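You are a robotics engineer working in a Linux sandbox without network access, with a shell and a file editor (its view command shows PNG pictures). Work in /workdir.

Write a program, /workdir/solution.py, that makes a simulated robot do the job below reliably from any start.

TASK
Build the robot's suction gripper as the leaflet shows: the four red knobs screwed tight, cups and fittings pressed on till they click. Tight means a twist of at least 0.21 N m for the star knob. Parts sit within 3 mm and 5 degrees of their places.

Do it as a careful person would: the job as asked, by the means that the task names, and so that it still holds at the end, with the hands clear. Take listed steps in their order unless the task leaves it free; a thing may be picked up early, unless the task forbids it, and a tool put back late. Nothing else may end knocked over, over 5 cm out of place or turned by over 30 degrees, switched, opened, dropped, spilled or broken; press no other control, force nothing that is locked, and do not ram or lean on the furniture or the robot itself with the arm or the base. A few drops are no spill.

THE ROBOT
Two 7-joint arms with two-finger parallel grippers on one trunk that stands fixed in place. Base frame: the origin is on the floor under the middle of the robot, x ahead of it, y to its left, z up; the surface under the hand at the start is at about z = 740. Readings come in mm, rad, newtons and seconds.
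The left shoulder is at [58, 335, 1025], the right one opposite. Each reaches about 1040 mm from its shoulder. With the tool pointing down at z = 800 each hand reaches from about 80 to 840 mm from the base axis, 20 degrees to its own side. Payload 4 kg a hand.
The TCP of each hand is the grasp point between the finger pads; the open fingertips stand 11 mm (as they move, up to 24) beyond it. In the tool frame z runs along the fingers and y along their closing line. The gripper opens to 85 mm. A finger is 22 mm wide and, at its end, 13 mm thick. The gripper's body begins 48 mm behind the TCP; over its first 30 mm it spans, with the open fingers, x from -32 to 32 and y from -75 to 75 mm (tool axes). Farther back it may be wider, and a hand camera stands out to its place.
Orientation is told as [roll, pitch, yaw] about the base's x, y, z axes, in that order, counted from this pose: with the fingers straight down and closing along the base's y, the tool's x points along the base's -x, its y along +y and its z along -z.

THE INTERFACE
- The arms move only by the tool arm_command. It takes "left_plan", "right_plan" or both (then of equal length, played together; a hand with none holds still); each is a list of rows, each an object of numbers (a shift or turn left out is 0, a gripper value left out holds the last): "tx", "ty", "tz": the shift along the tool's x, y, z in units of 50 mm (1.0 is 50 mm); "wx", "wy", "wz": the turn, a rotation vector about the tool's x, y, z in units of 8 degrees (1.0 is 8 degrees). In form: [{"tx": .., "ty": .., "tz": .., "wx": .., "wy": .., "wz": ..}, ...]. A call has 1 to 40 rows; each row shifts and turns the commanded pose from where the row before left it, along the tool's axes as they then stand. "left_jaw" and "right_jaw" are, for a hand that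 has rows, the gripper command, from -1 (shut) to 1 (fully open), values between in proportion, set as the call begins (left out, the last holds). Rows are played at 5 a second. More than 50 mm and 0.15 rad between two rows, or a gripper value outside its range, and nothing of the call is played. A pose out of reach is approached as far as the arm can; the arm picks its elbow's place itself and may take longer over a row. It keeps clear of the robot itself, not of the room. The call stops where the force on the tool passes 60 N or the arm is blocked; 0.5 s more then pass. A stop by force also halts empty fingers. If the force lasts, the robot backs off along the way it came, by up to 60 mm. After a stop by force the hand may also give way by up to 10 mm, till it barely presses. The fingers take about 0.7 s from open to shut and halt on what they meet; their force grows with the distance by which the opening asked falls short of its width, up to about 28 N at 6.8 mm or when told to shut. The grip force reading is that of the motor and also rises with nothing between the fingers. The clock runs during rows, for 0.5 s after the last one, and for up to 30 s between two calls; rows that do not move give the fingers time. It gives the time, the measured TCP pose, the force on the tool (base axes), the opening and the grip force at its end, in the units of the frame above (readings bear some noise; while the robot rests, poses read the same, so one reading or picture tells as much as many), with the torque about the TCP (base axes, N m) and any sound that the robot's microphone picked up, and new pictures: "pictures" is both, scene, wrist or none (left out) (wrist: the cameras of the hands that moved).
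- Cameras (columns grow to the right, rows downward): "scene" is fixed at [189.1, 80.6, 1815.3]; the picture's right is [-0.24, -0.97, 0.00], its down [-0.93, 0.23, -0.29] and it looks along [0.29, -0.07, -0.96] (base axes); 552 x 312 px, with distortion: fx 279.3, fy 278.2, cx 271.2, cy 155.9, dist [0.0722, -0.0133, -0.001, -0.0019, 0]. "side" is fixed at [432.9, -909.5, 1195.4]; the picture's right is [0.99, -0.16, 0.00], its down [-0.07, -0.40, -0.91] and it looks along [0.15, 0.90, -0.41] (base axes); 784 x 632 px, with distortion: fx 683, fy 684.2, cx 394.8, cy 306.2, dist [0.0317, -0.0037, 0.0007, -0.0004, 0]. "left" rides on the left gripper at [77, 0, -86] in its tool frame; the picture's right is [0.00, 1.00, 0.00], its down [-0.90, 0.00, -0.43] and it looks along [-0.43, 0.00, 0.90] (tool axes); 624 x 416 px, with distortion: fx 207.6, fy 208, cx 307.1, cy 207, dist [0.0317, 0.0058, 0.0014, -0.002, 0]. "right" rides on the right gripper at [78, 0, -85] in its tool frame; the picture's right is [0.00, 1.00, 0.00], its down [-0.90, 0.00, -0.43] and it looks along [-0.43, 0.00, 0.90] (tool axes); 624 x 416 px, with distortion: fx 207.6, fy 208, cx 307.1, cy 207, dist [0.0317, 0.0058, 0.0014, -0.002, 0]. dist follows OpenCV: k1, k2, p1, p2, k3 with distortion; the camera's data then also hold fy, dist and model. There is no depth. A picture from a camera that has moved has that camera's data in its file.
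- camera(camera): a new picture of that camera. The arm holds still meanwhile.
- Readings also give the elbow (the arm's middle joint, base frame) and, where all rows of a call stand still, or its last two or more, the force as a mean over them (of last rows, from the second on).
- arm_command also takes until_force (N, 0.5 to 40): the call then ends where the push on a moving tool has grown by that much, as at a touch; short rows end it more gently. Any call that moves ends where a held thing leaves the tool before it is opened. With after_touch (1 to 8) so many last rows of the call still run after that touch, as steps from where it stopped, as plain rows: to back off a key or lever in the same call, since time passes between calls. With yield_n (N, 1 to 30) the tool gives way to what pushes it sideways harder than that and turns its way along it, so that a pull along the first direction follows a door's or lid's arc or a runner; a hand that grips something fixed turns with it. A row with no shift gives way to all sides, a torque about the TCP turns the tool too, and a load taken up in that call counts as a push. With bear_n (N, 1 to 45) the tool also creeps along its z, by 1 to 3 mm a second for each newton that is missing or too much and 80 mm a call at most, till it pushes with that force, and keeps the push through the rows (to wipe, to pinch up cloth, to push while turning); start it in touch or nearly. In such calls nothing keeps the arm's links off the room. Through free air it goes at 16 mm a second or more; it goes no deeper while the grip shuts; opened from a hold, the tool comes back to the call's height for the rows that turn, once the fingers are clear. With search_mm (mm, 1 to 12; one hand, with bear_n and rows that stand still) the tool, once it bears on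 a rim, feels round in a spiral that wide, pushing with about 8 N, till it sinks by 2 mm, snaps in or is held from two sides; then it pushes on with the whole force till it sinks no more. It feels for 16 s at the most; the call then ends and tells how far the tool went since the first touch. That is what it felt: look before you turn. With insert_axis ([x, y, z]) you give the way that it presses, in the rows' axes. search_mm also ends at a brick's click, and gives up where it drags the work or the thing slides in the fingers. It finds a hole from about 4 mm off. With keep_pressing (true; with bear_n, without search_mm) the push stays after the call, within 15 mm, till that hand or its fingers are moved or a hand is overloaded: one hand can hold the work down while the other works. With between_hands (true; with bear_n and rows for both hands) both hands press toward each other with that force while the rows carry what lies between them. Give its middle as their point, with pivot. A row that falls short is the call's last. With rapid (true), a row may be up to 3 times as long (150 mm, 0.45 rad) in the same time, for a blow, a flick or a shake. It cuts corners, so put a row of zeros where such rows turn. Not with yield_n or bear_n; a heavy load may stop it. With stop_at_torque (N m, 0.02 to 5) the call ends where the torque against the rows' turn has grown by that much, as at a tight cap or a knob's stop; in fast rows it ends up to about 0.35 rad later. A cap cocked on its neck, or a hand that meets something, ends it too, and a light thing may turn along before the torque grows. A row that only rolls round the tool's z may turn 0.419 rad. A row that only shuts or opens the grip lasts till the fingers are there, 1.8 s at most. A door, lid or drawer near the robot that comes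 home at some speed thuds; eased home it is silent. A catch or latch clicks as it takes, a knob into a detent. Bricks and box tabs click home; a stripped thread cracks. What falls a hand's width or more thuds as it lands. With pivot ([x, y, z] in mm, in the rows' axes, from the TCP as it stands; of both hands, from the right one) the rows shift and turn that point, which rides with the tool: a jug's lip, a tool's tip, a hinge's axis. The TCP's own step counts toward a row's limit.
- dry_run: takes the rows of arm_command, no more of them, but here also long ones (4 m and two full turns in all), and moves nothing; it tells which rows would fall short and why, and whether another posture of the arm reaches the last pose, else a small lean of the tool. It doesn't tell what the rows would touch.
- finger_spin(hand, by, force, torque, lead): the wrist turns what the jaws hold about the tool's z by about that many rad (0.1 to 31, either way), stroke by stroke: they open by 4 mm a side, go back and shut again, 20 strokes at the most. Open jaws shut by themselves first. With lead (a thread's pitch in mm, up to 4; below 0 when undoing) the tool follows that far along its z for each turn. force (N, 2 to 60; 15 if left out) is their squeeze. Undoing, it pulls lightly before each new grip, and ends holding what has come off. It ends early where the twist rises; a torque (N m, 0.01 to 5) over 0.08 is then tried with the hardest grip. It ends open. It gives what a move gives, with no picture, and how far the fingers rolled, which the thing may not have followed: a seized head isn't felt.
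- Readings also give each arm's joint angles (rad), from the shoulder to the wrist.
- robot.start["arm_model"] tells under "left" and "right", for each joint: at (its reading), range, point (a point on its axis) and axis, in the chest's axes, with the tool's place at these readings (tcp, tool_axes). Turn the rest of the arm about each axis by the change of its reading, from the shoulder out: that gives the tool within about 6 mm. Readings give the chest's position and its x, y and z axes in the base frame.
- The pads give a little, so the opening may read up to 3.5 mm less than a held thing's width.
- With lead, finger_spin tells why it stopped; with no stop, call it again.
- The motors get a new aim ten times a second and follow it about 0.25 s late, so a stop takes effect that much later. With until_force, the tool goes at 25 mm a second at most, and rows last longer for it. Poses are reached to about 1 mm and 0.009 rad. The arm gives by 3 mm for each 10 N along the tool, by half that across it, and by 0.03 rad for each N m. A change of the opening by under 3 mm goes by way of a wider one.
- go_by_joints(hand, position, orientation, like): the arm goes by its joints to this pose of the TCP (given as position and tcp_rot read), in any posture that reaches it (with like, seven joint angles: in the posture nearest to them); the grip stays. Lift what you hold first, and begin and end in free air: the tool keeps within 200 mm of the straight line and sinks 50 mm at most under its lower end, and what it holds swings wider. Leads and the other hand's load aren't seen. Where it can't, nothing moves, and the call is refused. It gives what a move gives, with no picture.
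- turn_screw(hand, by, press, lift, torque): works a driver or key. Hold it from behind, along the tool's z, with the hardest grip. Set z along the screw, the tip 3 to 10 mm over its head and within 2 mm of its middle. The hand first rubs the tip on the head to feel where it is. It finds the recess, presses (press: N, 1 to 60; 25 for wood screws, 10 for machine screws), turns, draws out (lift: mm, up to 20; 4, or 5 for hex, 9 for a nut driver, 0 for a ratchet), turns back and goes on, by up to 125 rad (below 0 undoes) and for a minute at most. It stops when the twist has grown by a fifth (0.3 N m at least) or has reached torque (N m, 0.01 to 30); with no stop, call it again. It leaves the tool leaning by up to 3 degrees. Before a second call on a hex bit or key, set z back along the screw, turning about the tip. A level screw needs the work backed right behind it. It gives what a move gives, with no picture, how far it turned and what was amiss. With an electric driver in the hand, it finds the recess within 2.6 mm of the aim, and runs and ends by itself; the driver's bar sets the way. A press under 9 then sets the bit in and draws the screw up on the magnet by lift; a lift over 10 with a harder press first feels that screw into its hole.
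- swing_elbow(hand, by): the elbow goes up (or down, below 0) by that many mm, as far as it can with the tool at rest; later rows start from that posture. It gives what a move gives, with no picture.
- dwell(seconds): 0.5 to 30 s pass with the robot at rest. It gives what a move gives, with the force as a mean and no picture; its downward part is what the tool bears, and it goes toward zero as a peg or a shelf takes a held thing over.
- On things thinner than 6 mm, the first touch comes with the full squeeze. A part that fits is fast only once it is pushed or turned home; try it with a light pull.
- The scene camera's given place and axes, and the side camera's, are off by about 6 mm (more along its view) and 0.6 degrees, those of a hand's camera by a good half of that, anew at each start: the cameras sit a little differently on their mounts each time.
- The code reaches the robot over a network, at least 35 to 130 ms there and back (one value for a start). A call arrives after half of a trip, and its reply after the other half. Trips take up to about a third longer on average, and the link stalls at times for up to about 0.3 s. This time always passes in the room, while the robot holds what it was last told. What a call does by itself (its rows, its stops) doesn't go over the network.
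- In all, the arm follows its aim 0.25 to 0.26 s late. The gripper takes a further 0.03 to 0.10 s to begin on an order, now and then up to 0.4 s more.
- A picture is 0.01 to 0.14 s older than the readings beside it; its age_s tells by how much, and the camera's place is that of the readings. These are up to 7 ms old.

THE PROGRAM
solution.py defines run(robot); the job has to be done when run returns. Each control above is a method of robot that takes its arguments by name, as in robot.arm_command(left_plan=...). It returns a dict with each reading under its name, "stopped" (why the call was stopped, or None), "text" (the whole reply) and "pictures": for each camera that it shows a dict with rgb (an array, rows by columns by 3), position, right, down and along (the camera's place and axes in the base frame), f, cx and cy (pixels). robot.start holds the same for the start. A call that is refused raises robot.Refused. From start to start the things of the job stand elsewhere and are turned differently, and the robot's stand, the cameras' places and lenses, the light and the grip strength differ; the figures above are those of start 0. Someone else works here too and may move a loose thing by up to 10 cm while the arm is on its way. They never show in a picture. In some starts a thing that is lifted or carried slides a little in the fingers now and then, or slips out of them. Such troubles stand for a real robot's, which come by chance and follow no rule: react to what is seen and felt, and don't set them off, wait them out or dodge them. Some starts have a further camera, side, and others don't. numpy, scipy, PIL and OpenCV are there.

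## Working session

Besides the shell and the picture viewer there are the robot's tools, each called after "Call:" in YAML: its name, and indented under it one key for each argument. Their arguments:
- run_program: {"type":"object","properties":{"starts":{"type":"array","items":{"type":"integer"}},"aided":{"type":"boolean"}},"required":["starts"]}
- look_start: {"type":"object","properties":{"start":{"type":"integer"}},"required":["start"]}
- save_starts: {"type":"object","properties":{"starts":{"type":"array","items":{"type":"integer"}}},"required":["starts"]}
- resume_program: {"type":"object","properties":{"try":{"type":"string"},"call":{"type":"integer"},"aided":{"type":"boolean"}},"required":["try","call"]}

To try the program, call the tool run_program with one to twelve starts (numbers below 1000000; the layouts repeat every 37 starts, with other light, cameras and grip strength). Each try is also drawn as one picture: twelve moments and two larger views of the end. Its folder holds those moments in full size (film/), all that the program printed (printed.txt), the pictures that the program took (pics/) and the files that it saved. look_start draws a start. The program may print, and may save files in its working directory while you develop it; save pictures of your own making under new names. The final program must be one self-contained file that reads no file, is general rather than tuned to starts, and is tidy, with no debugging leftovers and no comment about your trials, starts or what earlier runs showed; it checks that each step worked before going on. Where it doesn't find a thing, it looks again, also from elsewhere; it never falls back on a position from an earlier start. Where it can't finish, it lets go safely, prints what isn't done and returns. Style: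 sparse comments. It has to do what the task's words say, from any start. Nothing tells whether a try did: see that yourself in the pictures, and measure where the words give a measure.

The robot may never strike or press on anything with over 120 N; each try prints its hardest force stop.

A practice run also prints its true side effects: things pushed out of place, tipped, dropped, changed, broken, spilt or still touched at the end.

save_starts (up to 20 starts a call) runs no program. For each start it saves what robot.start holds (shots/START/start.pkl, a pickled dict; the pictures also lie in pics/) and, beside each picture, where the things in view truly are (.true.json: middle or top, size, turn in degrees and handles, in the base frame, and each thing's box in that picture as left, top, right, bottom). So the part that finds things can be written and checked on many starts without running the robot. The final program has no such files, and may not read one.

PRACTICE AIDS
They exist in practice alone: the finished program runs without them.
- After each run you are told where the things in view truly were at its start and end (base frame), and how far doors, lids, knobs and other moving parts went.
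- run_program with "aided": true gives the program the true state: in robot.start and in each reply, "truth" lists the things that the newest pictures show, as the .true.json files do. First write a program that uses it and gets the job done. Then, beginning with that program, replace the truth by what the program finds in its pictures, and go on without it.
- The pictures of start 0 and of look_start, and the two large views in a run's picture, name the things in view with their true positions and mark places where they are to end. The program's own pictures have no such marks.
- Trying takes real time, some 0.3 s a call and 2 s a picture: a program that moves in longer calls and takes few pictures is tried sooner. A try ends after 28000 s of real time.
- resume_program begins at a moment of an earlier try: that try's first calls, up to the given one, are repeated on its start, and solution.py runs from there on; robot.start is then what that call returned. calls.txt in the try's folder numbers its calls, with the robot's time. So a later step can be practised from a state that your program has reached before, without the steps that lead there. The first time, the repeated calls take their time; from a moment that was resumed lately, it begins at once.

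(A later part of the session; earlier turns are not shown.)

View /workdir/v/a.png

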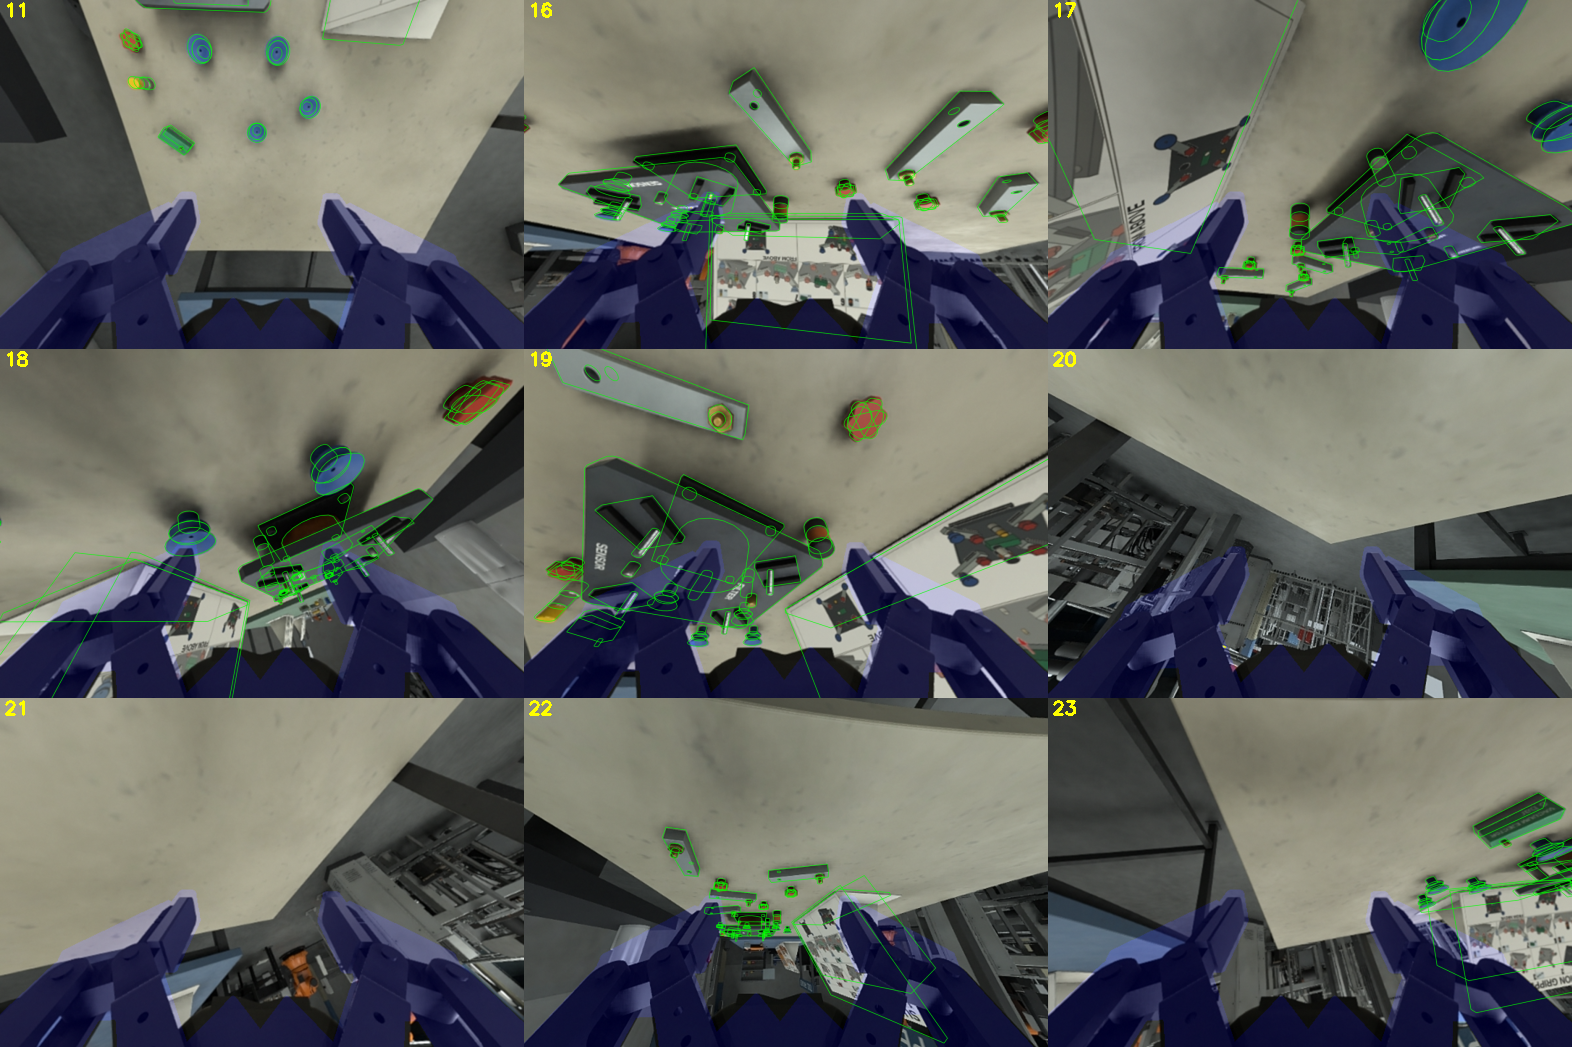

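```bash
cd /workdir; wc -l src/*.py; cat mk.sh; cat src/a_geo.py src/b_parts.py
```

```text
   84 src/a_geo.py
  163 src/b_parts.py
  159 src/c_cam.py
  367 src/d_see.py
   68 src/dev.py
  157 src/e_arm.py
  329 src/f_plan.py
  485 src/g_job.py
    5 src/t_stop.py
   28 src/t_survey.py
 1845 total
cd /workdir/src; cat a_geo.py b_parts.py c_cam.py d_see.py e_arm.py f_plan.py g_job.py dev.py "$@" > ../solution.py; python -m pyflakes ../solution.py 2>/dev/null; python -m py_compile ../solution.py
"""Builds the suction gripper: booms, knobs, cups, filter, ejector, silencer, sensor."""
import itertools
from collections import namedtuple

import cv2
import numpy as np
from scipy.ndimage import map_coordinates
from scipy.optimize import least_squares, minimize
from scipy.spatial.transform import Rotation

TABLE = 740.0
UP = np.array([0.0, 0.0, 1.0])
TOOL_DOWN = np.diag([-1.0, 1.0, -1.0])


class Trouble(Exception):
    """A step did not work."""


# ---------------------------------------------------------------- geometry

def turn(vector):
    return Rotation.from_rotvec(vector).as_matrix()


def turn_z(angle):
    return turn(UP * angle)


def turn_vector(matrix):
    return Rotation.from_matrix(matrix).as_rotvec()


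def frame(position=(0, 0, 0), axes=np.eye(3)):
    pose = np.eye(4)
    pose[:3, :3], pose[:3, 3] = axes, position
    return pose


def shifted(pose, shift):
    return frame(pose[:3, 3] + shift, pose[:3, :3])


def at_height(pose, z):
    return frame((*pose[:2, 3], z), pose[:3, :3])


def inverse(pose):
    return frame(-pose[:3, :3].T @ pose[:3, 3], pose[:3, :3].T)


def apply(pose, points):
    return np.asarray(points, float) @ pose[:3, :3].T + pose[:3, 3]


def heading(angle):
    return np.array([np.cos(angle), np.sin(angle), 0.0])


def bearing(vector):
    return np.arctan2(vector[..., 1], vector[..., 0])


def wrap(angle):
    return (angle + np.pi) % (2 * np.pi) - np.pi


def length(vector):
    return np.linalg.norm(vector, axis=-1)


def tool_axes(yaw, lean=(0, 0, 0)):
    return turn(lean) @ turn_z(yaw) @ TOOL_DOWN


def yaw_of(axes):
    return np.arctan2(-axes[..., 1, 0] - axes[..., 0, 1], axes[..., 1, 1] - axes[..., 0, 0])


def yaw_and_lean(axes):
    lean = np.cross(-UP, axes[:, 2])
    return yaw_of(axes), lean * np.arccos(np.clip(-axes[2, 2], -1, 1)) / (length(lean) + 1e-12)


# ---------------------------------------------------------------- shapes

class Solid:
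    """An upright prism with rounded corners, between heights low and high of its frame."""

    def __init__(self, colour, low, high, half_x, half_y=None, corner=0.0, x=0.0, y=0.0, yaw=0.0, taper=1.0):
        if half_y is None:
            half_y = corner = half_x
        self.colour, self.corner = colour, corner * max(taper, 1)
        self.pose = frame((x, y, (low + high) / 2), turn_z(yaw))
        self.half = np.array([half_x * max(taper, 1), half_y * max(taper, 1), (high - low) / 2])
        angles = (np.arange(20) + 0.5) * np.pi / 10 if corner else (np.arange(4) + 0.5) * np.pi / 2
        ring = np.stack([np.cos(angles), np.sin(angles), 0 * angles], 1)
        ring = ring * corner + np.sign(ring) * [half_x - corner, half_y - corner, 0]
        self.corners = apply(self.pose, np.vstack([ring - UP * self.half[2], ring * taper + UP * self.half[2]]))

    def distance(self, points, place):
        pose = place @ self.pose
        q = abs((points - pose[:3, 3]) @ pose[:3, :3]) - self.half + [self.corner, self.corner, 0]
        x, y, z = q[..., 0], q[..., 1], q[..., 2]
        flat = np.hypot(np.maximum(x, 0), np.maximum(y, 0)) + np.minimum(np.maximum(x, y), 0) - self.corner
        return np.hypot(np.maximum(flat, 0), np.maximum(z, 0)) + np.minimum(np.maximum(flat, z), 0)


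SHAPES = {
    "boom": [Solid("grey", 0, 16, 55, 11), Solid("dark", 16, 16.1, 3.5, x=-37), Solid("dark", -0.1, 0, 3.5, x=-37),
             Solid("brass", 16, 21, 7.5, x=38), Solid("brass", 21, 31, 4, x=38)],
    "knob": [Solid("red", 0, 10, 7.5), Solid("red", 10, 20, 11.5)]
            + [Solid("red", 10, 20, 14, 4, 4, yaw=k * np.pi / 3) for k in range(3)],
    "cup": [Solid("blue", 0, 12, 9), Solid("blue", 12, 18, 10, taper=1.7), Solid("blue", 18, 22, 17, taper=0.8),
            Solid("blue", 22, 30, 13.6, taper=1.47)],
    "filter": [Solid("dark", 0, 14, 14), Solid("orange", 14, 35, 13), Solid("dark", 35, 42, 13.7)],
    "ejector": [Solid("dark", 0, 10, 30, 12), Solid("green", 10, 31, 30, 12), Solid("brass", 31, 41, 3, x=18)],
    "silencer": [Solid("dark", 0, 13, 9), Solid("white", 13, 38, 8)],
    "sensor": [Solid("steel", 0, 15, 10.5), Solid("steel", 15, 32, 9), Solid("yellow", 32, 47, 9)],
}

PLATE_HALF, PLATE_UNDER, PLATE_TOP = 95.0, 48.0, 60.0
TABLE_NEAR, TABLE_FAR, TABLE_SIDE = -210.0, 540.0, 650.0
DIAGONALS = np.radians([45, -45, 135, -135])
STUD_RADIUS, STUD_TOP = 75.0, 84.0

HUB_FOOT = ([Solid("dark", 0, 6, 60, 73), Solid("orange", 6, PLATE_UNDER, 44)]
            + [Solid("dark", 6, 11, 6, x=x, y=y) for x in (-48, 48) for y in (-61, 61)])
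HUB_TOP = ([Solid("grey", PLATE_UNDER, PLATE_TOP, PLATE_HALF, PLATE_HALF, 11),
            Solid("brass", PLATE_TOP, 71, 6, x=60), Solid("steel", PLATE_TOP, 70, 4.5, x=-60),
            Solid("brass", PLATE_TOP, 69, 5, 23, 5)]
           + [Solid("dark", PLATE_TOP, 66, 20, 18, 0, *heading(a)[:2] * 84, yaw=a) for a in DIAGONALS]
           + [Solid("steel", PLATE_TOP, STUD_TOP, 3, 3, 3, *heading(a)[:2] * STUD_RADIUS) for a in DIAGONALS])
LEAFLET_HALF = 213.0
LEAFLET_BOARD = Solid("white", -6, 315, 6, LEAFLET_HALF + 12)
LEAFLET_STAND = Solid("white", 0, 240, 45, LEAFLET_HALF + 8, x=45)
LEAFLET_FOOT = Solid("white", 0, 8, 70, LEAFLET_HALF + 8, x=70)

COUNTS = {"boom": 4, "knob": 4, "cup": 4, "filter": 1, "ejector": 1, "silencer": 1, "sensor": 1}
ROUND = ("cup", "filter", "silencer", "sensor")
KEY_COLOUR = {"knob": "red", "cup": "blue", "ejector": "green", "boom": "pale", "filter": "orange",
              "sensor": "yellow", "silencer": "white"}

# The ways a part can lie when it is not upright, as turns about its x and y in degrees.
SPILLS = {
    "boom": [(90, 0), (-90, 0), (180, -9), (0, 90), (0, -90)],
    "knob": [(180, 0), (90, 0), (65, 0)],
    "cup": [(180, 0), (76, 0), (66, 0)],
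    "filter": [(90, 0), (180, 0)],
    "ejector": [(90, 0), (-90, 0), (0, 90), (0, -90), (180, -12)],
    "silencer": [(91.5, 0), (180, 0)],
    "sensor": [(92.5, 0), (180, 0)],
}


def skin(kind):
    """Points along the edges of a part."""
    points = []
    for solid in SHAPES[kind]:
        for ring in np.split(solid.corners, 2):
            for a, b in zip(ring, np.roll(ring, 1, 0)):
                points += list(np.linspace(a, b, int(length(b - a) / 6) + 1, endpoint=False))
    return np.array(points)


SKINS = {kind: skin(kind) for kind in SHAPES}
MIDDLES = {kind: UP * SKINS[kind][:, 2].max() * (0.3 if kind == "boom" else 0.5) for kind in SHAPES}


def resting(kind, axes, x, y, level=TABLE):
    """The pose of a part with these axes whose middle is over (x, y) and which lies at this level."""
    middle = axes @ MIDDLES[kind]
    return frame((x - middle[0], y - middle[1], level - (SKINS[kind] @ axes[2]).min()), axes)


class Part:
    def __init__(self, kind, pose, sureness=0.0):
        self.kind, self.pose, self.sureness = kind, pose, sureness
        self.mounted, self.examined, self.failures = False, True, 0

    @property
    def middle(self):
        return apply(self.pose, MIDDLES[self.kind])

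    @property
    def upright(self):
        return self.pose[2, 2] > 0.97

    def bodies(self):
        return [(solid, self.pose) for solid in SHAPES[self.kind]]


def fingertip(opening):
    """How far the fingertips stand beyond the TCP."""
    return np.sqrt(57.5 ** 2 - (opening / 2 - 5.7) ** 2) - 33.1


def hand_pieces(opening):
    """One half of the hand as groups of balls (x, y, z, radius) in the tool's frame."""
    tip, y = fingertip(opening), opening / 2
    pad = [(x, y + d, tip - s, 0) for x in (-11, 11) for d in (0, 7) for s in np.arange(0, 39, 4.0)]
    pad += [(x, y + d, tip, 0) for x in (-5.5, 0, 5.5) for d in (0, 7)]
    pad += [(0, y + 3.5, tip - s, 3.5) for s in (8, 16, 24, 32)]
    back = [(k * (7 + s / 7.5), y + 10 + s * 0.49, tip - s, 0) for k in (-1, 0, 1) for s in np.linspace(6, 45, 9)]
    back += [(k * 7, y + d, tip - 49, 6.5) for k in (-1, 1) for d in (8, 17, 26)]
    link = [(k * 14, (y + 7.5) * (1 - f) + 13.2 * f, (tip - 44.5) * (1 - f) - 77.5 * f, 6)
            for k in (-1, 1) for f in np.linspace(0, 1, 9)]
    outer = [(k * 7, 69 - 6 * f, -41 - 47 * f, 7) for k in (-1, 1) for f in np.linspace(0, 1, 6)]
    palm = [(0, 10, -67, 19), (0, 13, -85, 29)]
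    rest = [(84, 8, -99, 22), (55, 0, -115, 10), (60, 25, -152, 22)]
    rest += [(-55, y, -z, 0) for y in (0, 18) for z in (84, 103, 122)]
    rest += [(0, 0, -z, 39) for z in (112, 140, 165, 190)] + [(0, 0, -z, 48) for z in (230, 270, 310)]
    return [np.array(piece, float) for piece in (pad, back, link, outer, palm, rest)]


def hand_balls(opening):
    half = np.vstack(hand_pieces(opening))
    return np.vstack([half, half[half[:, 1] > 0] * [1, -1, 1, 1]])


def distances(points, bodies, radii=0.0, cap=20.0):
    """How far each ball is from the nearest body, up to cap."""
    points = np.asarray(points, np.float32)
    radii = np.broadcast_to(radii, len(points))
    least = np.full(len(points), cap)
    low, high = (points - (radii[:, None] + cap)).T.copy(), (points + (radii[:, None] + cap)).T.copy()
    box_low, box_high = low.min(1, initial=np.inf), high.max(1, initial=-np.inf)
    for solid, place in bodies:
        corners = apply(place, solid.corners)
        a, b = corners.min(0), corners.max(0)
        if (a < box_high).all() and (b > box_low).all():
            near = np.flatnonzero((low[2] < b[2]) & (low[1] < b[1]) & (high[1] > a[1]) & (low[0] < b[0]) & (high[0] > a[0]))
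            least[near] = np.minimum(least[near], solid.distance(points[near], place) - radii[near])
    return least


def gaps(poses, balls, bodies, cap=20.0):
    """For each pose, the least distance of the balls that ride on it from the bodies and the table."""
    poses = np.reshape(poses, (-1, 4, 4))
    points = (balls[:, :3] @ poses[:, :3, :3].transpose(0, 2, 1) + poses[:, None, :3, 3]).reshape(-1, 3)
    radii = np.tile(balls[:, 3], len(poses))
    least = np.minimum(distances(points, bodies, radii, cap), points[:, 2] - radii - TABLE)
    return least.reshape(len(poses), len(balls)).min(1)


def part_balls(kind, pose=np.eye(4)):
    return np.pad(apply(pose, SKINS[kind]), ((0, 0), (0, 1)))
```

```bash
cd /workdir; cat src/c_cam.py src/d_see.py
```

```text
# ---------------------------------------------------------------- pictures

class View:
    """A picture with its camera. A hand's camera is placed from the tool's pose and its mount."""

    def __init__(self, picture, arm=None):
        self.rgb = np.ascontiguousarray(picture["rgb"])
        self.focal = np.array([picture["f"], picture.get("fy", picture["f"])])
        self.centre = np.array([picture["cx"], picture["cy"]])
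        self.dist = np.array(picture.get("dist", np.zeros(5)), float)
        axes = np.array([picture[k] for k in ("right", "down", "along")], float).T
        self.given = frame(picture["position"], turn(turn_vector(axes)))
        self.arm = arm
        if arm:
            self.tool, self.opening = arm.pose, arm.opening

    @property
    def pose(self):
        return self.tool @ self.arm.mount if self.arm else self.given

    def project(self, points, pose=None):
        local = apply(inverse(self.pose if pose is None else pose), points)
        depth = np.maximum(local[..., 2], 1.0)
        x, y = local[..., 0] / depth, local[..., 1] / depth
        k1, k2, p1, p2, k3 = self.dist
        r2 = np.minimum(x * x + y * y, 4.0)
        gain = 1 + r2 * (k1 + r2 * (k2 + r2 * k3))
        u = x * gain + 2 * p1 * x * y + p2 * (r2 + 2 * x * x)
        v = y * gain + 2 * p2 * x * y + p1 * (r2 + 2 * y * y)
        return np.clip(np.stack([u, v], -1) * self.focal + self.centre, -9e3, 9e3)

    def shows(self, point):
        local = apply(inverse(self.pose), point)
        pixel = self.project(point)
        return length(local[:2]) < 1.9 * local[2] and (pixel > 0).all() and (pixel < self.rgb.shape[1::-1]).all()

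    def onto(self, pixel, z):
        """The point at height z that a pixel shows."""
        normal = (np.asarray(pixel, float) - self.centre) / self.focal
        ray = cv2.undistortPoints(normal.reshape(1, 1, 2), np.eye(3), self.dist).ravel()
        pose = self.pose
        ray = pose[:3, :3] @ np.append(ray, 1)
        return pose[:3, 3] + ray * (z - pose[2, 3]) / min(ray[2], -0.05)

    def sample(self, image, points):
        pixels = self.project(points).astype(np.float32)
        return cv2.remap(image, pixels[..., 0], pixels[..., 1], cv2.INTER_LINEAR)

    def table_and_dark(self):
        image = cv2.GaussianBlur(self.rgb, (0, 0), 1).astype(np.float32) + 2
        value = image.mean(2)
        bright = value > cv2.threshold(value.astype(np.uint8), 0, 1, cv2.THRESH_OTSU)[0]
        tint = image / value[..., None]
        value /= np.median(value[bright])
        table = (length(tint - np.median(tint[bright], 0)) < 0.07) & (value > 0.6)
        return table.astype(np.float32), (~table & (value > 0.22) & (value < 0.8)).astype(np.float32)


def spot_plate(views):
    """The rough pose of the hub: a dark square with table all round it."""
    xs, ys = np.arange(0, 1100, 5.0), np.arange(-1000, 1000, 5.0)
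    grid = np.stack(np.broadcast_arrays(xs[:, None], ys, TABLE + PLATE_TOP), -1)
    light = sum(view.sample(np.subtract(*view.table_and_dark()), grid) for view in views)
    x, y = np.mgrid[-180:181:5, -180:181:5]

    def mean_over(mask):
        return cv2.filter2D(light, -1, mask / mask.sum())

    found = []
    for yaw in np.radians(np.arange(-45, 45, 3)):
        a, b = x * np.cos(yaw) + y * np.sin(yaw), y * np.cos(yaw) - x * np.sin(yaw)
        out = np.maximum(abs(a), abs(b))
        sides = [mean_over((out > 98) & (out < 128) & (side == out)) for side in (a, -a, b, -b)]
        score = (np.mean(sides, 0) + np.min(sides, 0)) / 2 - mean_over(out < 92)
        i, j = np.unravel_index(score.argmax(), score.shape)
        found.append((score[i, j], xs[i], ys[j], yaw))
    score, x, y, yaw = max(found)
    return frame((x, y, TABLE), turn_z(yaw)) if score > 1.5 else None


def plate_outline(eye):
    """Points on the plate's outline as seen from eye, and their outward normals (hub frame)."""
    points, normals = [], []
    for side in range(4):
        normal = heading(side * np.pi / 2)
        if abs(eye @ normal - PLATE_HALF - 5) < 12:
            continue
        z = PLATE_UNDER if eye @ normal > PLATE_HALF else PLATE_TOP
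        for along in np.linspace(-80, 80, 41):
            points.append(normal * PLATE_HALF + np.cross(UP, normal) * along + UP * z)
            normals.append(normal)
    return np.array(points), np.array(normals)


def find_edges(view, pose, points, normals, reach):
    """Where the picture steps from plate to table near these points, with the step's direction."""
    pixels = view.project(points, pose)
    along = view.project(points + np.cross(normals, UP), pose) - pixels
    along /= length(along)[:, None] + 1e-9
    across = along[:, ::-1] * [1, -1]
    across *= np.sign(((view.project(points + normals, pose) - pixels) * across).sum(1))[:, None]
    steps = np.arange(-reach - 3, reach + 3.01, 0.25)
    grey = view.rgb.mean(2)
    spots = pixels[:, None] + steps[:, None] * across[:, None]
    profile = np.mean([map_coordinates(grey, (spots + k * along[:, None]).T[::-1], order=1, cval=np.nan).T
                       for k in (-1, 0, 1)], 0)
    slope = np.nan_to_num(profile[:, 6:] - profile[:, :-6])
    rows = np.arange(len(slope))
    peak = slope[:, 9:-9].argmax(1) + 9
    near = np.arange(-6, 7)
    weight = slope[rows[:, None], peak[:, None] + near]
    weight = np.maximum(weight - slope[rows, peak][:, None] / 2, 0) + 1e-9
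    offset = steps[peak + 3] + weight @ near / weight.sum(1) / 4
    inner, outer = profile[rows, peak - 6], profile[rows, peak + 12]
    good = np.isfinite(profile).all(1) & (inner > 0.2 * outer) & (inner < 0.8 * outer) & (outer > 50)
    return points[good], (pixels + offset[:, None] * across)[good], across[good]


def calibrate(hub, views):
    """Fits the hub's pose and the hand cameras' mounts to the plate's edges in all the views."""
    arms = sorted({view.arm for view in views}, key=lambda arm: arm.name)

    def unpack(x):
        mounts = {arm: arm.given_mount @ frame(d[:3], turn(d[3:] / 100))
                  for arm, d in zip(arms, x[3:].reshape(-1, 6))}
        return hub @ frame((x[0], x[1], 0), turn_z(x[2] / 100)), mounts

    def misses(x, edges):
        place, mounts = unpack(x)
        return np.concatenate(
            [((view.project(points, inverse(place) @ view.tool @ mounts[view.arm]) - pixels) * across).sum(1)
             for view, (points, pixels, across) in zip(views, edges)]
            + [x[3:] * np.tile([0.14] * 3 + [0.8] * 3, len(arms))])

    x = np.zeros(3 + 6 * len(arms))
    for reach in (20, 12, 6, 3, 2, 2):
        place, mounts = unpack(x)
        poses = [inverse(place) @ view.tool @ mounts[view.arm] for view in views]
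        edges = [find_edges(view, pose, *plate_outline(pose[:3, 3]), reach) for view, pose in zip(views, poses)]
        fit = least_squares(misses, x, loss="soft_l1", f_scale=0.2, args=(edges,))
        x = fit.x
    if (abs(fit.fun) < 0.5).sum() < 35 * len(views):
        return None
    place, mounts = unpack(x)
    for arm in arms:
        arm.mount = mounts[arm]
    return place


def face_filter_side(hub, views):
    """Turns the hub's frame so that its x points to the large brass pin."""
    def brass(pose):
        top = apply(pose, [[(60 + x, y, PLATE_TOP + 9) for x in (-3, 0, 3) for y in (-3, 0, 3)]])
        colours = np.array([view.sample(view.rgb, top).mean((0, 1)) for view in views]) + 10
        return np.mean(np.log(colours[:, 0] / colours[:, 2]))

    return max((hub @ frame(axes=turn_z(k * np.pi / 2)) for k in range(4)), key=brass)


# ---------------------------------------------------------------- recognising parts

NEUTRALS = ("grey", "pale", "white", "dark", "steel")
WARM = ("brass", "yellow", "orange")


def alike(colour):
    return NEUTRALS if colour in NEUTRALS else WARM if colour in WARM else (colour,)


def ramp(value, middle, half):
    return np.clip((value - middle) / (2 * half) + 0.5, 0, 1)


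def colour_maps(rgb, tint):
    """How much each pixel looks like each colour of the parts, judged against the table's own colour."""
    image = cv2.GaussianBlur(rgb.astype(np.float32), (0, 0), 0.6) + 4
    warm = np.log(image[..., 0] / image[..., 1]) - tint[0]
    cool = np.log(image[..., 2] / image[..., 1]) - tint[1]
    strength, hue = np.hypot(warm, cool), np.degrees(np.arctan2(-cool, warm))
    value = image.mean(2)
    table = ((strength < 0.055) & (value > 35)).astype(np.float32)
    level = np.median(value[table > 0]) if table.any() else 150.0
    value /= (cv2.GaussianBlur(value * table, (0, 0), 14) + level * 0.03) / (cv2.GaussianBlur(table, (0, 0), 14) + 0.03)

    def vivid(middle, spread, least):
        return ramp(strength, least, 0.12) * ramp(spread - abs((hue - middle + 180) % 360 - 180), 0, 4) * ramp(value, 0.16, 0.05)

    plain = 1 - ramp(strength, 0.28, 0.06)
    neutral = ramp(cool - warm, 0.085, 0.04) * plain
    return {"red": vivid(-3, 20, 0.29), "orange": vivid(37, 19, 0.36), "yellow": vivid(82, 14, 0.45),
            "brass": vivid(68, 22, 0.2), "green": vivid(168, 25, 0.29), "blue": vivid(-125, 22, 0.34),
            "grey": neutral * ramp(value, 0.25, 0.06), "pale": neutral * ramp(value, 0.72, 0.08),
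            "white": plain * np.maximum(ramp(cool - warm, 0.055, 0.03) * ramp(value, 0.62, 0.1), ramp(value, 1.2, 0.08)),
            "dark": (1 - ramp(value, 0.62, 0.12)) * np.maximum(neutral, 1 - ramp(value, 0.3, 0.08)),
            "shade": 1 - ramp(value, 0.16, 0.05), "table": (1 - ramp(strength, 0.06, 0.02)) * ramp(value, 0.35, 0.1)}


def table_tint(views, hub):
    spots = apply(hub, [[(x, y, 0) for x in range(-180, 150, 8) for y in range(-500, 500, 8)]])
    colours = np.vstack([view.sample(view.rgb, spots)[0] for view in views]) + 4.0
    tints = np.log(colours[:, ::2] / colours[:, 1:2])[colours.mean(1) > 70]
    blueness = tints[:, 1] - tints[:, 0]
    return np.median(tints[abs(blueness - np.percentile(blueness, 25)) < 0.04], 0)


def fill_hull(image, pixels, value=1):
    hull = cv2.convexHull(np.round(pixels * 16).astype(np.int32))
    cv2.fillConvexPoly(image, hull, value, shift=4)


def grow(mask, pixels):
    return cv2.dilate(mask, cv2.getStructuringElement(cv2.MORPH_ELLIPSE, (2 * pixels + 1,) * 2))


def silhouette(view, bodies):
    mask = np.zeros(view.rgb.shape[:2], np.uint8)
    for solid, place in bodies:
        fill_outline(view, mask, apply(place, solid.corners))
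    return mask


def fill_outline(view, mask, points):
    if np.ptp(points, axis=0).max() > 100 and len(points) <= 40:
        corners = points[::max(len(points) // 8, 1)]
        points = np.vstack([points] + [np.linspace(a, b, 40) for a, b in itertools.combinations(corners, 2)])
    local = apply(inverse(view.pose), points)
    points = points[length(local[:, :2]) < 2.6 * local[:, 2]]
    if len(points) > 2:
        fill_hull(mask, view.project(points))


def hand_silhouette(view):
    mask = np.zeros(view.rgb.shape[:2], np.uint8)
    star = np.vstack([np.eye(3), -np.eye(3)])
    for piece, mirror in itertools.product(hand_pieces(view.opening)[:5], (1, -1)):
        points = (piece[:, None, :3] + piece[:, None, 3:] * star * 1.2).reshape(-1, 3) * [1, mirror, 1]
        fill_outline(view, mask, apply(view.tool, points))
    return grow(mask, 3)


class Window:
    """The patch of a picture round a part, in which poses of that part are scored."""

    def __init__(self, view, kind, pose, unknown, margin=14):
        self.view, self.kind, self.camera, self.margin = view, kind, view.pose, margin
        self.colours = sorted({solid.colour for solid in SHAPES[kind]} - {"steel"})
        self.corners = np.vstack([solid.corners for solid in SHAPES[kind]])
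        self.cuts = np.cumsum([len(solid.corners) for solid in SHAPES[kind]])[:-1]
        pixels = view.project(apply(pose, self.corners))
        self.grain = length(apply(pose, MIDDLES[kind]) - self.camera[:3, 3]) / view.focal[0]
        self.origin = np.clip(pixels.min(0) - margin / self.grain - 3, -60, 900)
        size = np.clip(pixels.max(0) + margin / self.grain + 3 - self.origin, 8, 500)
        self.zoom = min(5.0, 190 / np.sqrt(size.prod()))
        warp = np.column_stack([np.eye(2) / self.zoom, self.origin])
        size = tuple(int(n) for n in size * self.zoom)

        def cut(image):
            return cv2.warpAffine(image.astype(np.float32), warp, size, flags=cv2.INTER_LINEAR | cv2.WARP_INVERSE_MAP)

        self.known = np.array([cut(unknown(colour) == 0) for colour in self.colours])
        self.likeness = np.array([cut(view.maps[colour]) for colour in self.colours]) * self.known
        self.known[[colour not in NEUTRALS for colour in self.colours]] *= 1 - cut(view.maps["shade"])
        self.gain = 2 * self.likeness - self.known

    def paint(self, pose):
        labels = np.zeros(self.known.shape[1:], np.uint8)
        pixels = (self.view.project(apply(pose, self.corners), self.camera) - self.origin) * self.zoom
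        eye = apply(inverse(pose), self.camera[:3, 3])[2]
        pieces = sorted(zip(SHAPES[self.kind], np.split(pixels, self.cuts)), key=lambda p: -abs(p[0].pose[2, 3] - eye))
        for solid, points in pieces:
            fill_hull(labels, points, 99 if solid.colour == "steel" else self.colours.index(solid.colour) + 1)
        return labels

    def score(self, pose):
        labels = self.paint(pose)
        return sum(gain[labels == k + 1].sum() for k, gain in enumerate(self.gain)) / self.zoom ** 2

    def judge(self, pose):
        """How well the pose fits (0 to 1), what share of the part is in sight, and on how many pixels."""
        labels = self.paint(pose)
        painted = (labels > 0).astype(np.uint8)
        band = grow(painted, int(max(5 / self.grain, 3) * self.zoom)) > grow(painted, int(self.zoom))
        hits = sum(like[labels == k + 1].sum() for k, like in enumerate(self.likeness))
        seen = sum(known[labels == k + 1].sum() for k, known in enumerate(self.known))
        main = self.colours.index("grey" if self.kind == "boom" else KEY_COLOUR[self.kind])
        whole = ((labels > 0) & (labels < 99)).sum()
        return hits / (seen + self.likeness[main][band].sum() + 1), seen / (whole + 1), seen / self.zoom ** 2


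def slid(part, before, hidden, after):
    """Whether a part that stood at its pose in the first picture has moved in the fingers by the second."""
    outline = silhouette(before, part.bodies())
    rows, columns = np.nonzero(cv2.erode(outline, np.ones((3, 5), np.uint8)) > hidden)
    if len(rows) < 100:
        return False
    if part.kind in ("knob", "cup"):  # too plain to be matched: only their far rim tells
        rim = np.roll(outline, -7, 0) > np.roll(outline, 7, 0)
        rim &= abs(np.arange(rim.shape[1]) - columns.mean()) < 1.3 * columns.std()
        change = (after.maps[KEY_COLOUR[part.kind]] - before.maps[KEY_COLOUR[part.kind]])[rim]
        debug("slid", part.kind, change.mean() * 14)
        return abs(change.mean()) * 14 > 2 and hidden[rim].mean() < 0.1
    first, second = (cv2.GaussianBlur(np.log(view.rgb + 12.0), (0, 0), 0.8) for view in (before, after))
    first = first[rows, columns]
    y, x = (rows - rows.mean()) / 30, (columns - columns.mean()) / 30
    shading = np.stack([y ** i * x ** j for i in range(4) for j in range(3 - i // 2)], 1)

    def misfit(shift):
        moved = np.stack([map_coordinates(second[..., k], (rows + shift, columns), order=1, mode="nearest") for k in range(3)], 1)
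        terms = np.hstack([moved, shading])
        return np.sqrt(np.mean((terms @ np.linalg.lstsq(terms, first, rcond=None)[0] - first) ** 2))

    shifts = np.arange(-12, 12.1, 0.5)
    misfits = np.array([misfit(shift) for shift in shifts])
    debug("slid", part.kind, len(rows), shifts[misfits.argmin()], np.round(misfits[[24, misfits.argmin(), 20, 28, 12, 36]] * 100, 1))
    return abs(shifts[misfits.argmin()]) > (1.2 if misfit(0) > 1.15 * misfits.min() else 3)


def nudged(kind, pose, motion):
    """The pose after a shift and a turn about the part's middle (six numbers, base axes)."""
    middle, spin = apply(pose, MIDDLES[kind]), turn(motion[3:])
    return frame(middle + motion[:3] + spin @ (pose[:3, 3] - middle), spin @ pose[:3, :3])


def table_motions(kind, pose):
    arm = {"boom": 35, "ejector": 20}.get(kind, 10)
    turns = int(kind not in ROUND or abs(pose[2, 2]) < 0.97)
    return np.array([[1, 0, 0, 0, 0, 0], [0, 1, 0, 0, 0, 0]] + [[0, 0, 0, 0, 0, 1 / arm]] * turns)


def refine(windows, pose, motions, step=4.0, finest=0.1):
    kind = windows[0].kind

    def cost(x):
        if abs(x).max() > windows[0].margin:
            return 1e9
        return -sum(window.score(nudged(kind, pose, x @ motions)) for window in windows)

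    x = np.zeros(len(motions))
    for size in (step, step / 3):
        simplex = np.vstack([x, x + np.eye(len(x)) * size])
        fit = minimize(cost, x, method="Nelder-Mead",
                       options=dict(initial_simplex=simplex, xatol=finest, fatol=1e10, maxfev=60 * len(x)))
        x = fit.x
    return -fit.fun, nudged(kind, pose, x @ motions)


def best_rest(windows, spot, spills, level=TABLE):
    """The best fitting resting pose of a part whose key colour is seen near a spot."""
    kind = windows[0].kind
    found = []
    for spill in spills:
        lying = Rotation.from_euler("xy", spill, degrees=True).as_matrix()
        plain = kind in ROUND and abs(lying[2, 2]) > 0.97
        span = np.pi / 3 if kind == "knob" and abs(lying[2, 2]) > 0.97 else 2 * np.pi
        yaws = [0] if plain else np.arange(0, span, np.pi / 12 if kind in ("boom", "knob") else np.pi / 8)
        poses = [resting(kind, turn_z(yaw) @ lying, *spot[:2], level) for yaw in yaws]
        order = np.argsort([-sum(window.score(pose) for window in windows) for pose in poses])
        starts = [poses[order[0]]] + [poses[(order[0] + len(poses) // 2) % len(poses)]] * (len(poses) > 4)
        found += [refine(windows, pose, table_motions(kind, pose), finest=0.3) for pose in starts]
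    return max(found, key=lambda item: item[0])


class World:
    """What is known of the table: the hub, the leaflet and the parts."""

    def __init__(self, hub):
        self.hub, self.parts, self.tints = hub, [], {}
        self.leaflet, self.last_seen = None, {}

    def local(self, point):
        return apply(inverse(self.hub), point)

    def leaflet_bodies(self):
        if self.leaflet is None:
            return []
        leaning = self.leaflet @ frame(axes=turn([0, 0.5, 0]))
        return [(LEAFLET_BOARD, leaning), (LEAFLET_STAND, leaning), (LEAFLET_FOOT, self.leaflet)]

    def bodies(self, *without):
        return ([(solid, self.hub) for solid in HUB_TOP + HUB_FOOT] + self.leaflet_bodies()
                + [body for part in self.parts if part not in without for body in part.bodies()])

    def loose(self, kind=None):
        return [part for part in self.parts if not part.mounted and kind in (None, part.kind)]

    def on_table(self, point, margin=0.0):
        x, y, _ = self.local(point).T
        free = (x > TABLE_NEAR + margin) & (x < TABLE_FAR - margin) & (abs(y) < TABLE_SIDE - margin)
        if self.leaflet is not None:
            x, y, _ = apply(inverse(self.leaflet), point).T
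            free &= (x < -margin) | (abs(y) > LEAFLET_HALF + margin)
        return free

    def prepare(self, view):
        view.maps = colour_maps(view.rgb, self.tints[view.arm])
        view.hand = hand_silhouette(view)
        top = np.zeros_like(view.hand)
        fill_outline(view, top, apply(self.hub, [(x, y, 0) for x in (TABLE_NEAR + 4, TABLE_FAR)
                                                 for y in (4 - TABLE_SIDE, TABLE_SIDE - 4)]))
        view.off_table = grow(1 - top, 2)
        return view

    def find_leaflet(self, views):
        xs, ys = np.arange(60, 520, 5.0), np.arange(-560, 561, 5.0)
        grid = apply(self.hub, np.stack(np.broadcast_arrays(xs[:, None], ys, 0.0), -1))
        seen = sum(view.sample(1.0 - view.hand, grid) for view in views)
        table = sum(view.sample(view.maps["table"] * (1.0 - view.hand), grid) for view in views)
        light = (2 * table - seen) / (seen + 0.2)
        x, y = np.mgrid[-120:121:5, -260:261:5]
        found = []
        for yaw in np.radians(np.arange(-30, 31, 1.5)):
            a, b = x * np.cos(yaw) + y * np.sin(yaw), abs(y * np.cos(yaw) - x * np.sin(yaw))
            inside = (a > 0) & (a < 30) & (b < LEAFLET_HALF)
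            around = (a > -30) & (a < 30) & (b < LEAFLET_HALF + 30) & ~inside
            score = cv2.filter2D(light, -1, around / around.sum() - inside / inside.sum(), borderType=cv2.BORDER_CONSTANT)
            score[xs < 140] = -9
            i, j = np.unravel_index(score.argmax(), score.shape)
            found.append((score[i, j], xs[i], ys[j], yaw))
        score, x, y, yaw = max(found)
        if score > 1.0:
            self.leaflet = self.hub @ frame((x, y, 0), turn_z(yaw))

    def masks(self, view, spot, without=None):
        """For each colour, the pixels that say nothing about a part at this spot."""
        eye, above = view.pose[:3, 3], spot[2] > TABLE + PLATE_TOP
        front, behind = [], [(solid, self.hub) for solid in HUB_FOOT]
        (behind if above else front).extend((solid, self.hub) for solid in HUB_TOP)
        for part in self.parts:
            if part is not without and (length(part.middle - spot) < 220):
                nearer = part.mounted or length(part.middle - eye) < length(spot - eye)
                (front if nearer and not above else behind).extend(part.bodies())
        hidden = view.hand | grow(silhouette(view, front), 2)
        backdrop = view.off_table | silhouette(view, self.leaflet_bodies())

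        def unknown(colour):
            mask = grow(silhouette(view, [body for body in behind if body[0].colour in alike(colour)]), 2)
            return hidden | mask | (backdrop if colour in NEUTRALS else 0)

        return unknown

    def window(self, view, part, margin=14):
        return Window(view, part.kind, part.pose, self.masks(view, part.middle, part), margin)

    def sightings(self, view, kind):
        """Where the picture has a patch of this kind's key colour that nothing known explains, and on what level."""
        colour = KEY_COLOUR[kind]
        known = [body for part in self.parts for body in part.bodies()] + self.leaflet_bodies()
        known += [(solid, self.hub) for solid in HUB_TOP + HUB_FOOT if solid.colour in alike(colour)]
        taken = view.hand | grow(silhouette(view, known), 2) | (view.off_table if colour in NEUTRALS else 0)
        patches = ((view.maps[colour] > 0.5) & (taken == 0)).astype(np.uint8)
        _, _, stats, centres = cv2.connectedComponentsWithStats(cv2.morphologyEx(patches, cv2.MORPH_CLOSE, np.ones((3, 3))))
        for pixels, centre in sorted(zip(stats[1:, 4], map(tuple, centres[1:])), reverse=True)[:12]:
            on_plate = abs(self.local(view.onto(centre, TABLE + PLATE_TOP))[:2]).max() < PLATE_HALF - 4
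            level = TABLE + PLATE_TOP * on_plate
            spot = view.onto(centre, level + MIDDLES[kind][2] * (1.7 if kind == "sensor" else 1.2))
            area = pixels * (length(spot - view.pose[:3, 3]) / view.focal[0]) ** 2
            if pixels >= 10 and area > (500 if kind == "boom" else 70) and self.on_table(spot):
                yield spot, level

    def missing(self):
        return [kind for kind, count in COUNTS.items() if sum(part.kind == kind for part in self.parts) < count]

    def weigh(self, view, part):
        """Fits the part to a picture and keeps the best pose so far; returns the evidence that it is there."""
        if not view.shows(part.middle):
            return 0.0
        window = self.window(view, part)
        before, share, pixels = window.judge(part.pose)
        if pixels < 20 or share < 0.15:
            return 0.0
        _, pose = refine([window], part.pose, table_motions(part.kind, part.pose), step=2.5, finest=0.2)
        match, fitted_share, _ = window.judge(pose)
        if match > 0.55 and fitted_share > share / 2:
            share, sureness = fitted_share, match ** 2 * min(fitted_share, 0.9) ** 2 / window.grain
            if sureness > part.sureness or (before < 0.7 * match and sureness > 0.2):
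                part.pose, part.sureness = pose, sureness
        elif fitted_share <= share / 2:
            match = before
        return (match - 0.45) * share ** 2 / window.grain

    def discover(self, views, spills=False):
        """Adds missing parts that the pictures agree on."""
        for kind in sorted(self.missing(), key=list(KEY_COLOUR).index):
            found = []
            for view in views:
                for spot, level in self.sightings(view, kind):
                    if any(length((part.middle - spot)[:2]) < (45 if kind == "boom" else 16) for _, part in found):
                        continue
                    guess = resting(kind, np.eye(3), *spot[:2], level)
                    window = Window(view, kind, guess, self.masks(view, spot), 62 if kind == "boom" else 30)
                    part = Part(kind, best_rest([window], spot, [(0, 0)] + SPILLS[kind] * spills, level)[1])
                    part.examined = not spills
                    if self.weigh(view, part) > 0 and part.sureness:
                        nearest = sorted(views, key=lambda v: length(v.pose[:3, 3] - spot) + 1e3 * (not v.shows(spot)))
                        found.append((sum(self.weigh(other, part) for other in nearest[:6]), part))
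            for evidence, part in sorted(found, key=lambda item: -item[0]):
                others = [body for other in self.loose() for body in other.bodies()]
                if evidence > 0.01 and kind in self.missing() and distances([part.middle], others)[0] > 4:
                    self.parts.append(part)
                    if len(views) == 1: debug("PRINT found", part.kind, self.local(part.middle), "%.2f" % evidence)

    def revise(self, view):
        """Corrects the loose parts near the camera and forgets those that are no longer there."""
        for part in self.loose():
            if length(part.middle - view.pose[:3, 3]) < 330 and self.weigh(view, part) < -0.06:
                self.forget(part, part.middle)

    def forget(self, part, spot):
        self.parts.remove(part)
        debug("PRINT forget", part.kind, self.local(part.middle))
        self.last_seen[part.kind] = spot

    def settle(self, part, views):
        """Finds from several pictures how a part lies: flat in one of its usual ways, or propped on something."""
        windows = [self.window(view, part, 40 if part.kind == "boom" else 24) for view in views]
        level = TABLE + PLATE_TOP * (part.middle[2] > TABLE + PLATE_TOP)
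        score, pose = best_rest(windows, part.middle, [(0, 0)], level)
        spilt = best_rest(windows, part.middle, SPILLS[part.kind], level)
        doubt = 0.04 + 0.3 * (1 - max(window.judge(pose)[1] for window in windows))
        score, pose = spilt if spilt[0] > score + doubt * abs(score) else (score, pose)
        propped = refine(windows, pose, np.diag([1, 1, 1, 0.05, 0.05, 0.05]))
        debug("settle", part.kind, score, spilt[0], propped[0], pose[2, :3], propped[1][2, :3], [np.round(w.judge(pose), 2) for w in windows])
        part.pose = propped[1] if propped[0] > score + (0.16 + doubt) * abs(score) else pose
        part.sureness, part.examined = 0.4, True
        if max(match * (share > 0.15) for match, share, _ in (window.judge(part.pose) for window in windows)) < 0.5:
            self.forget(part, part.middle)
```

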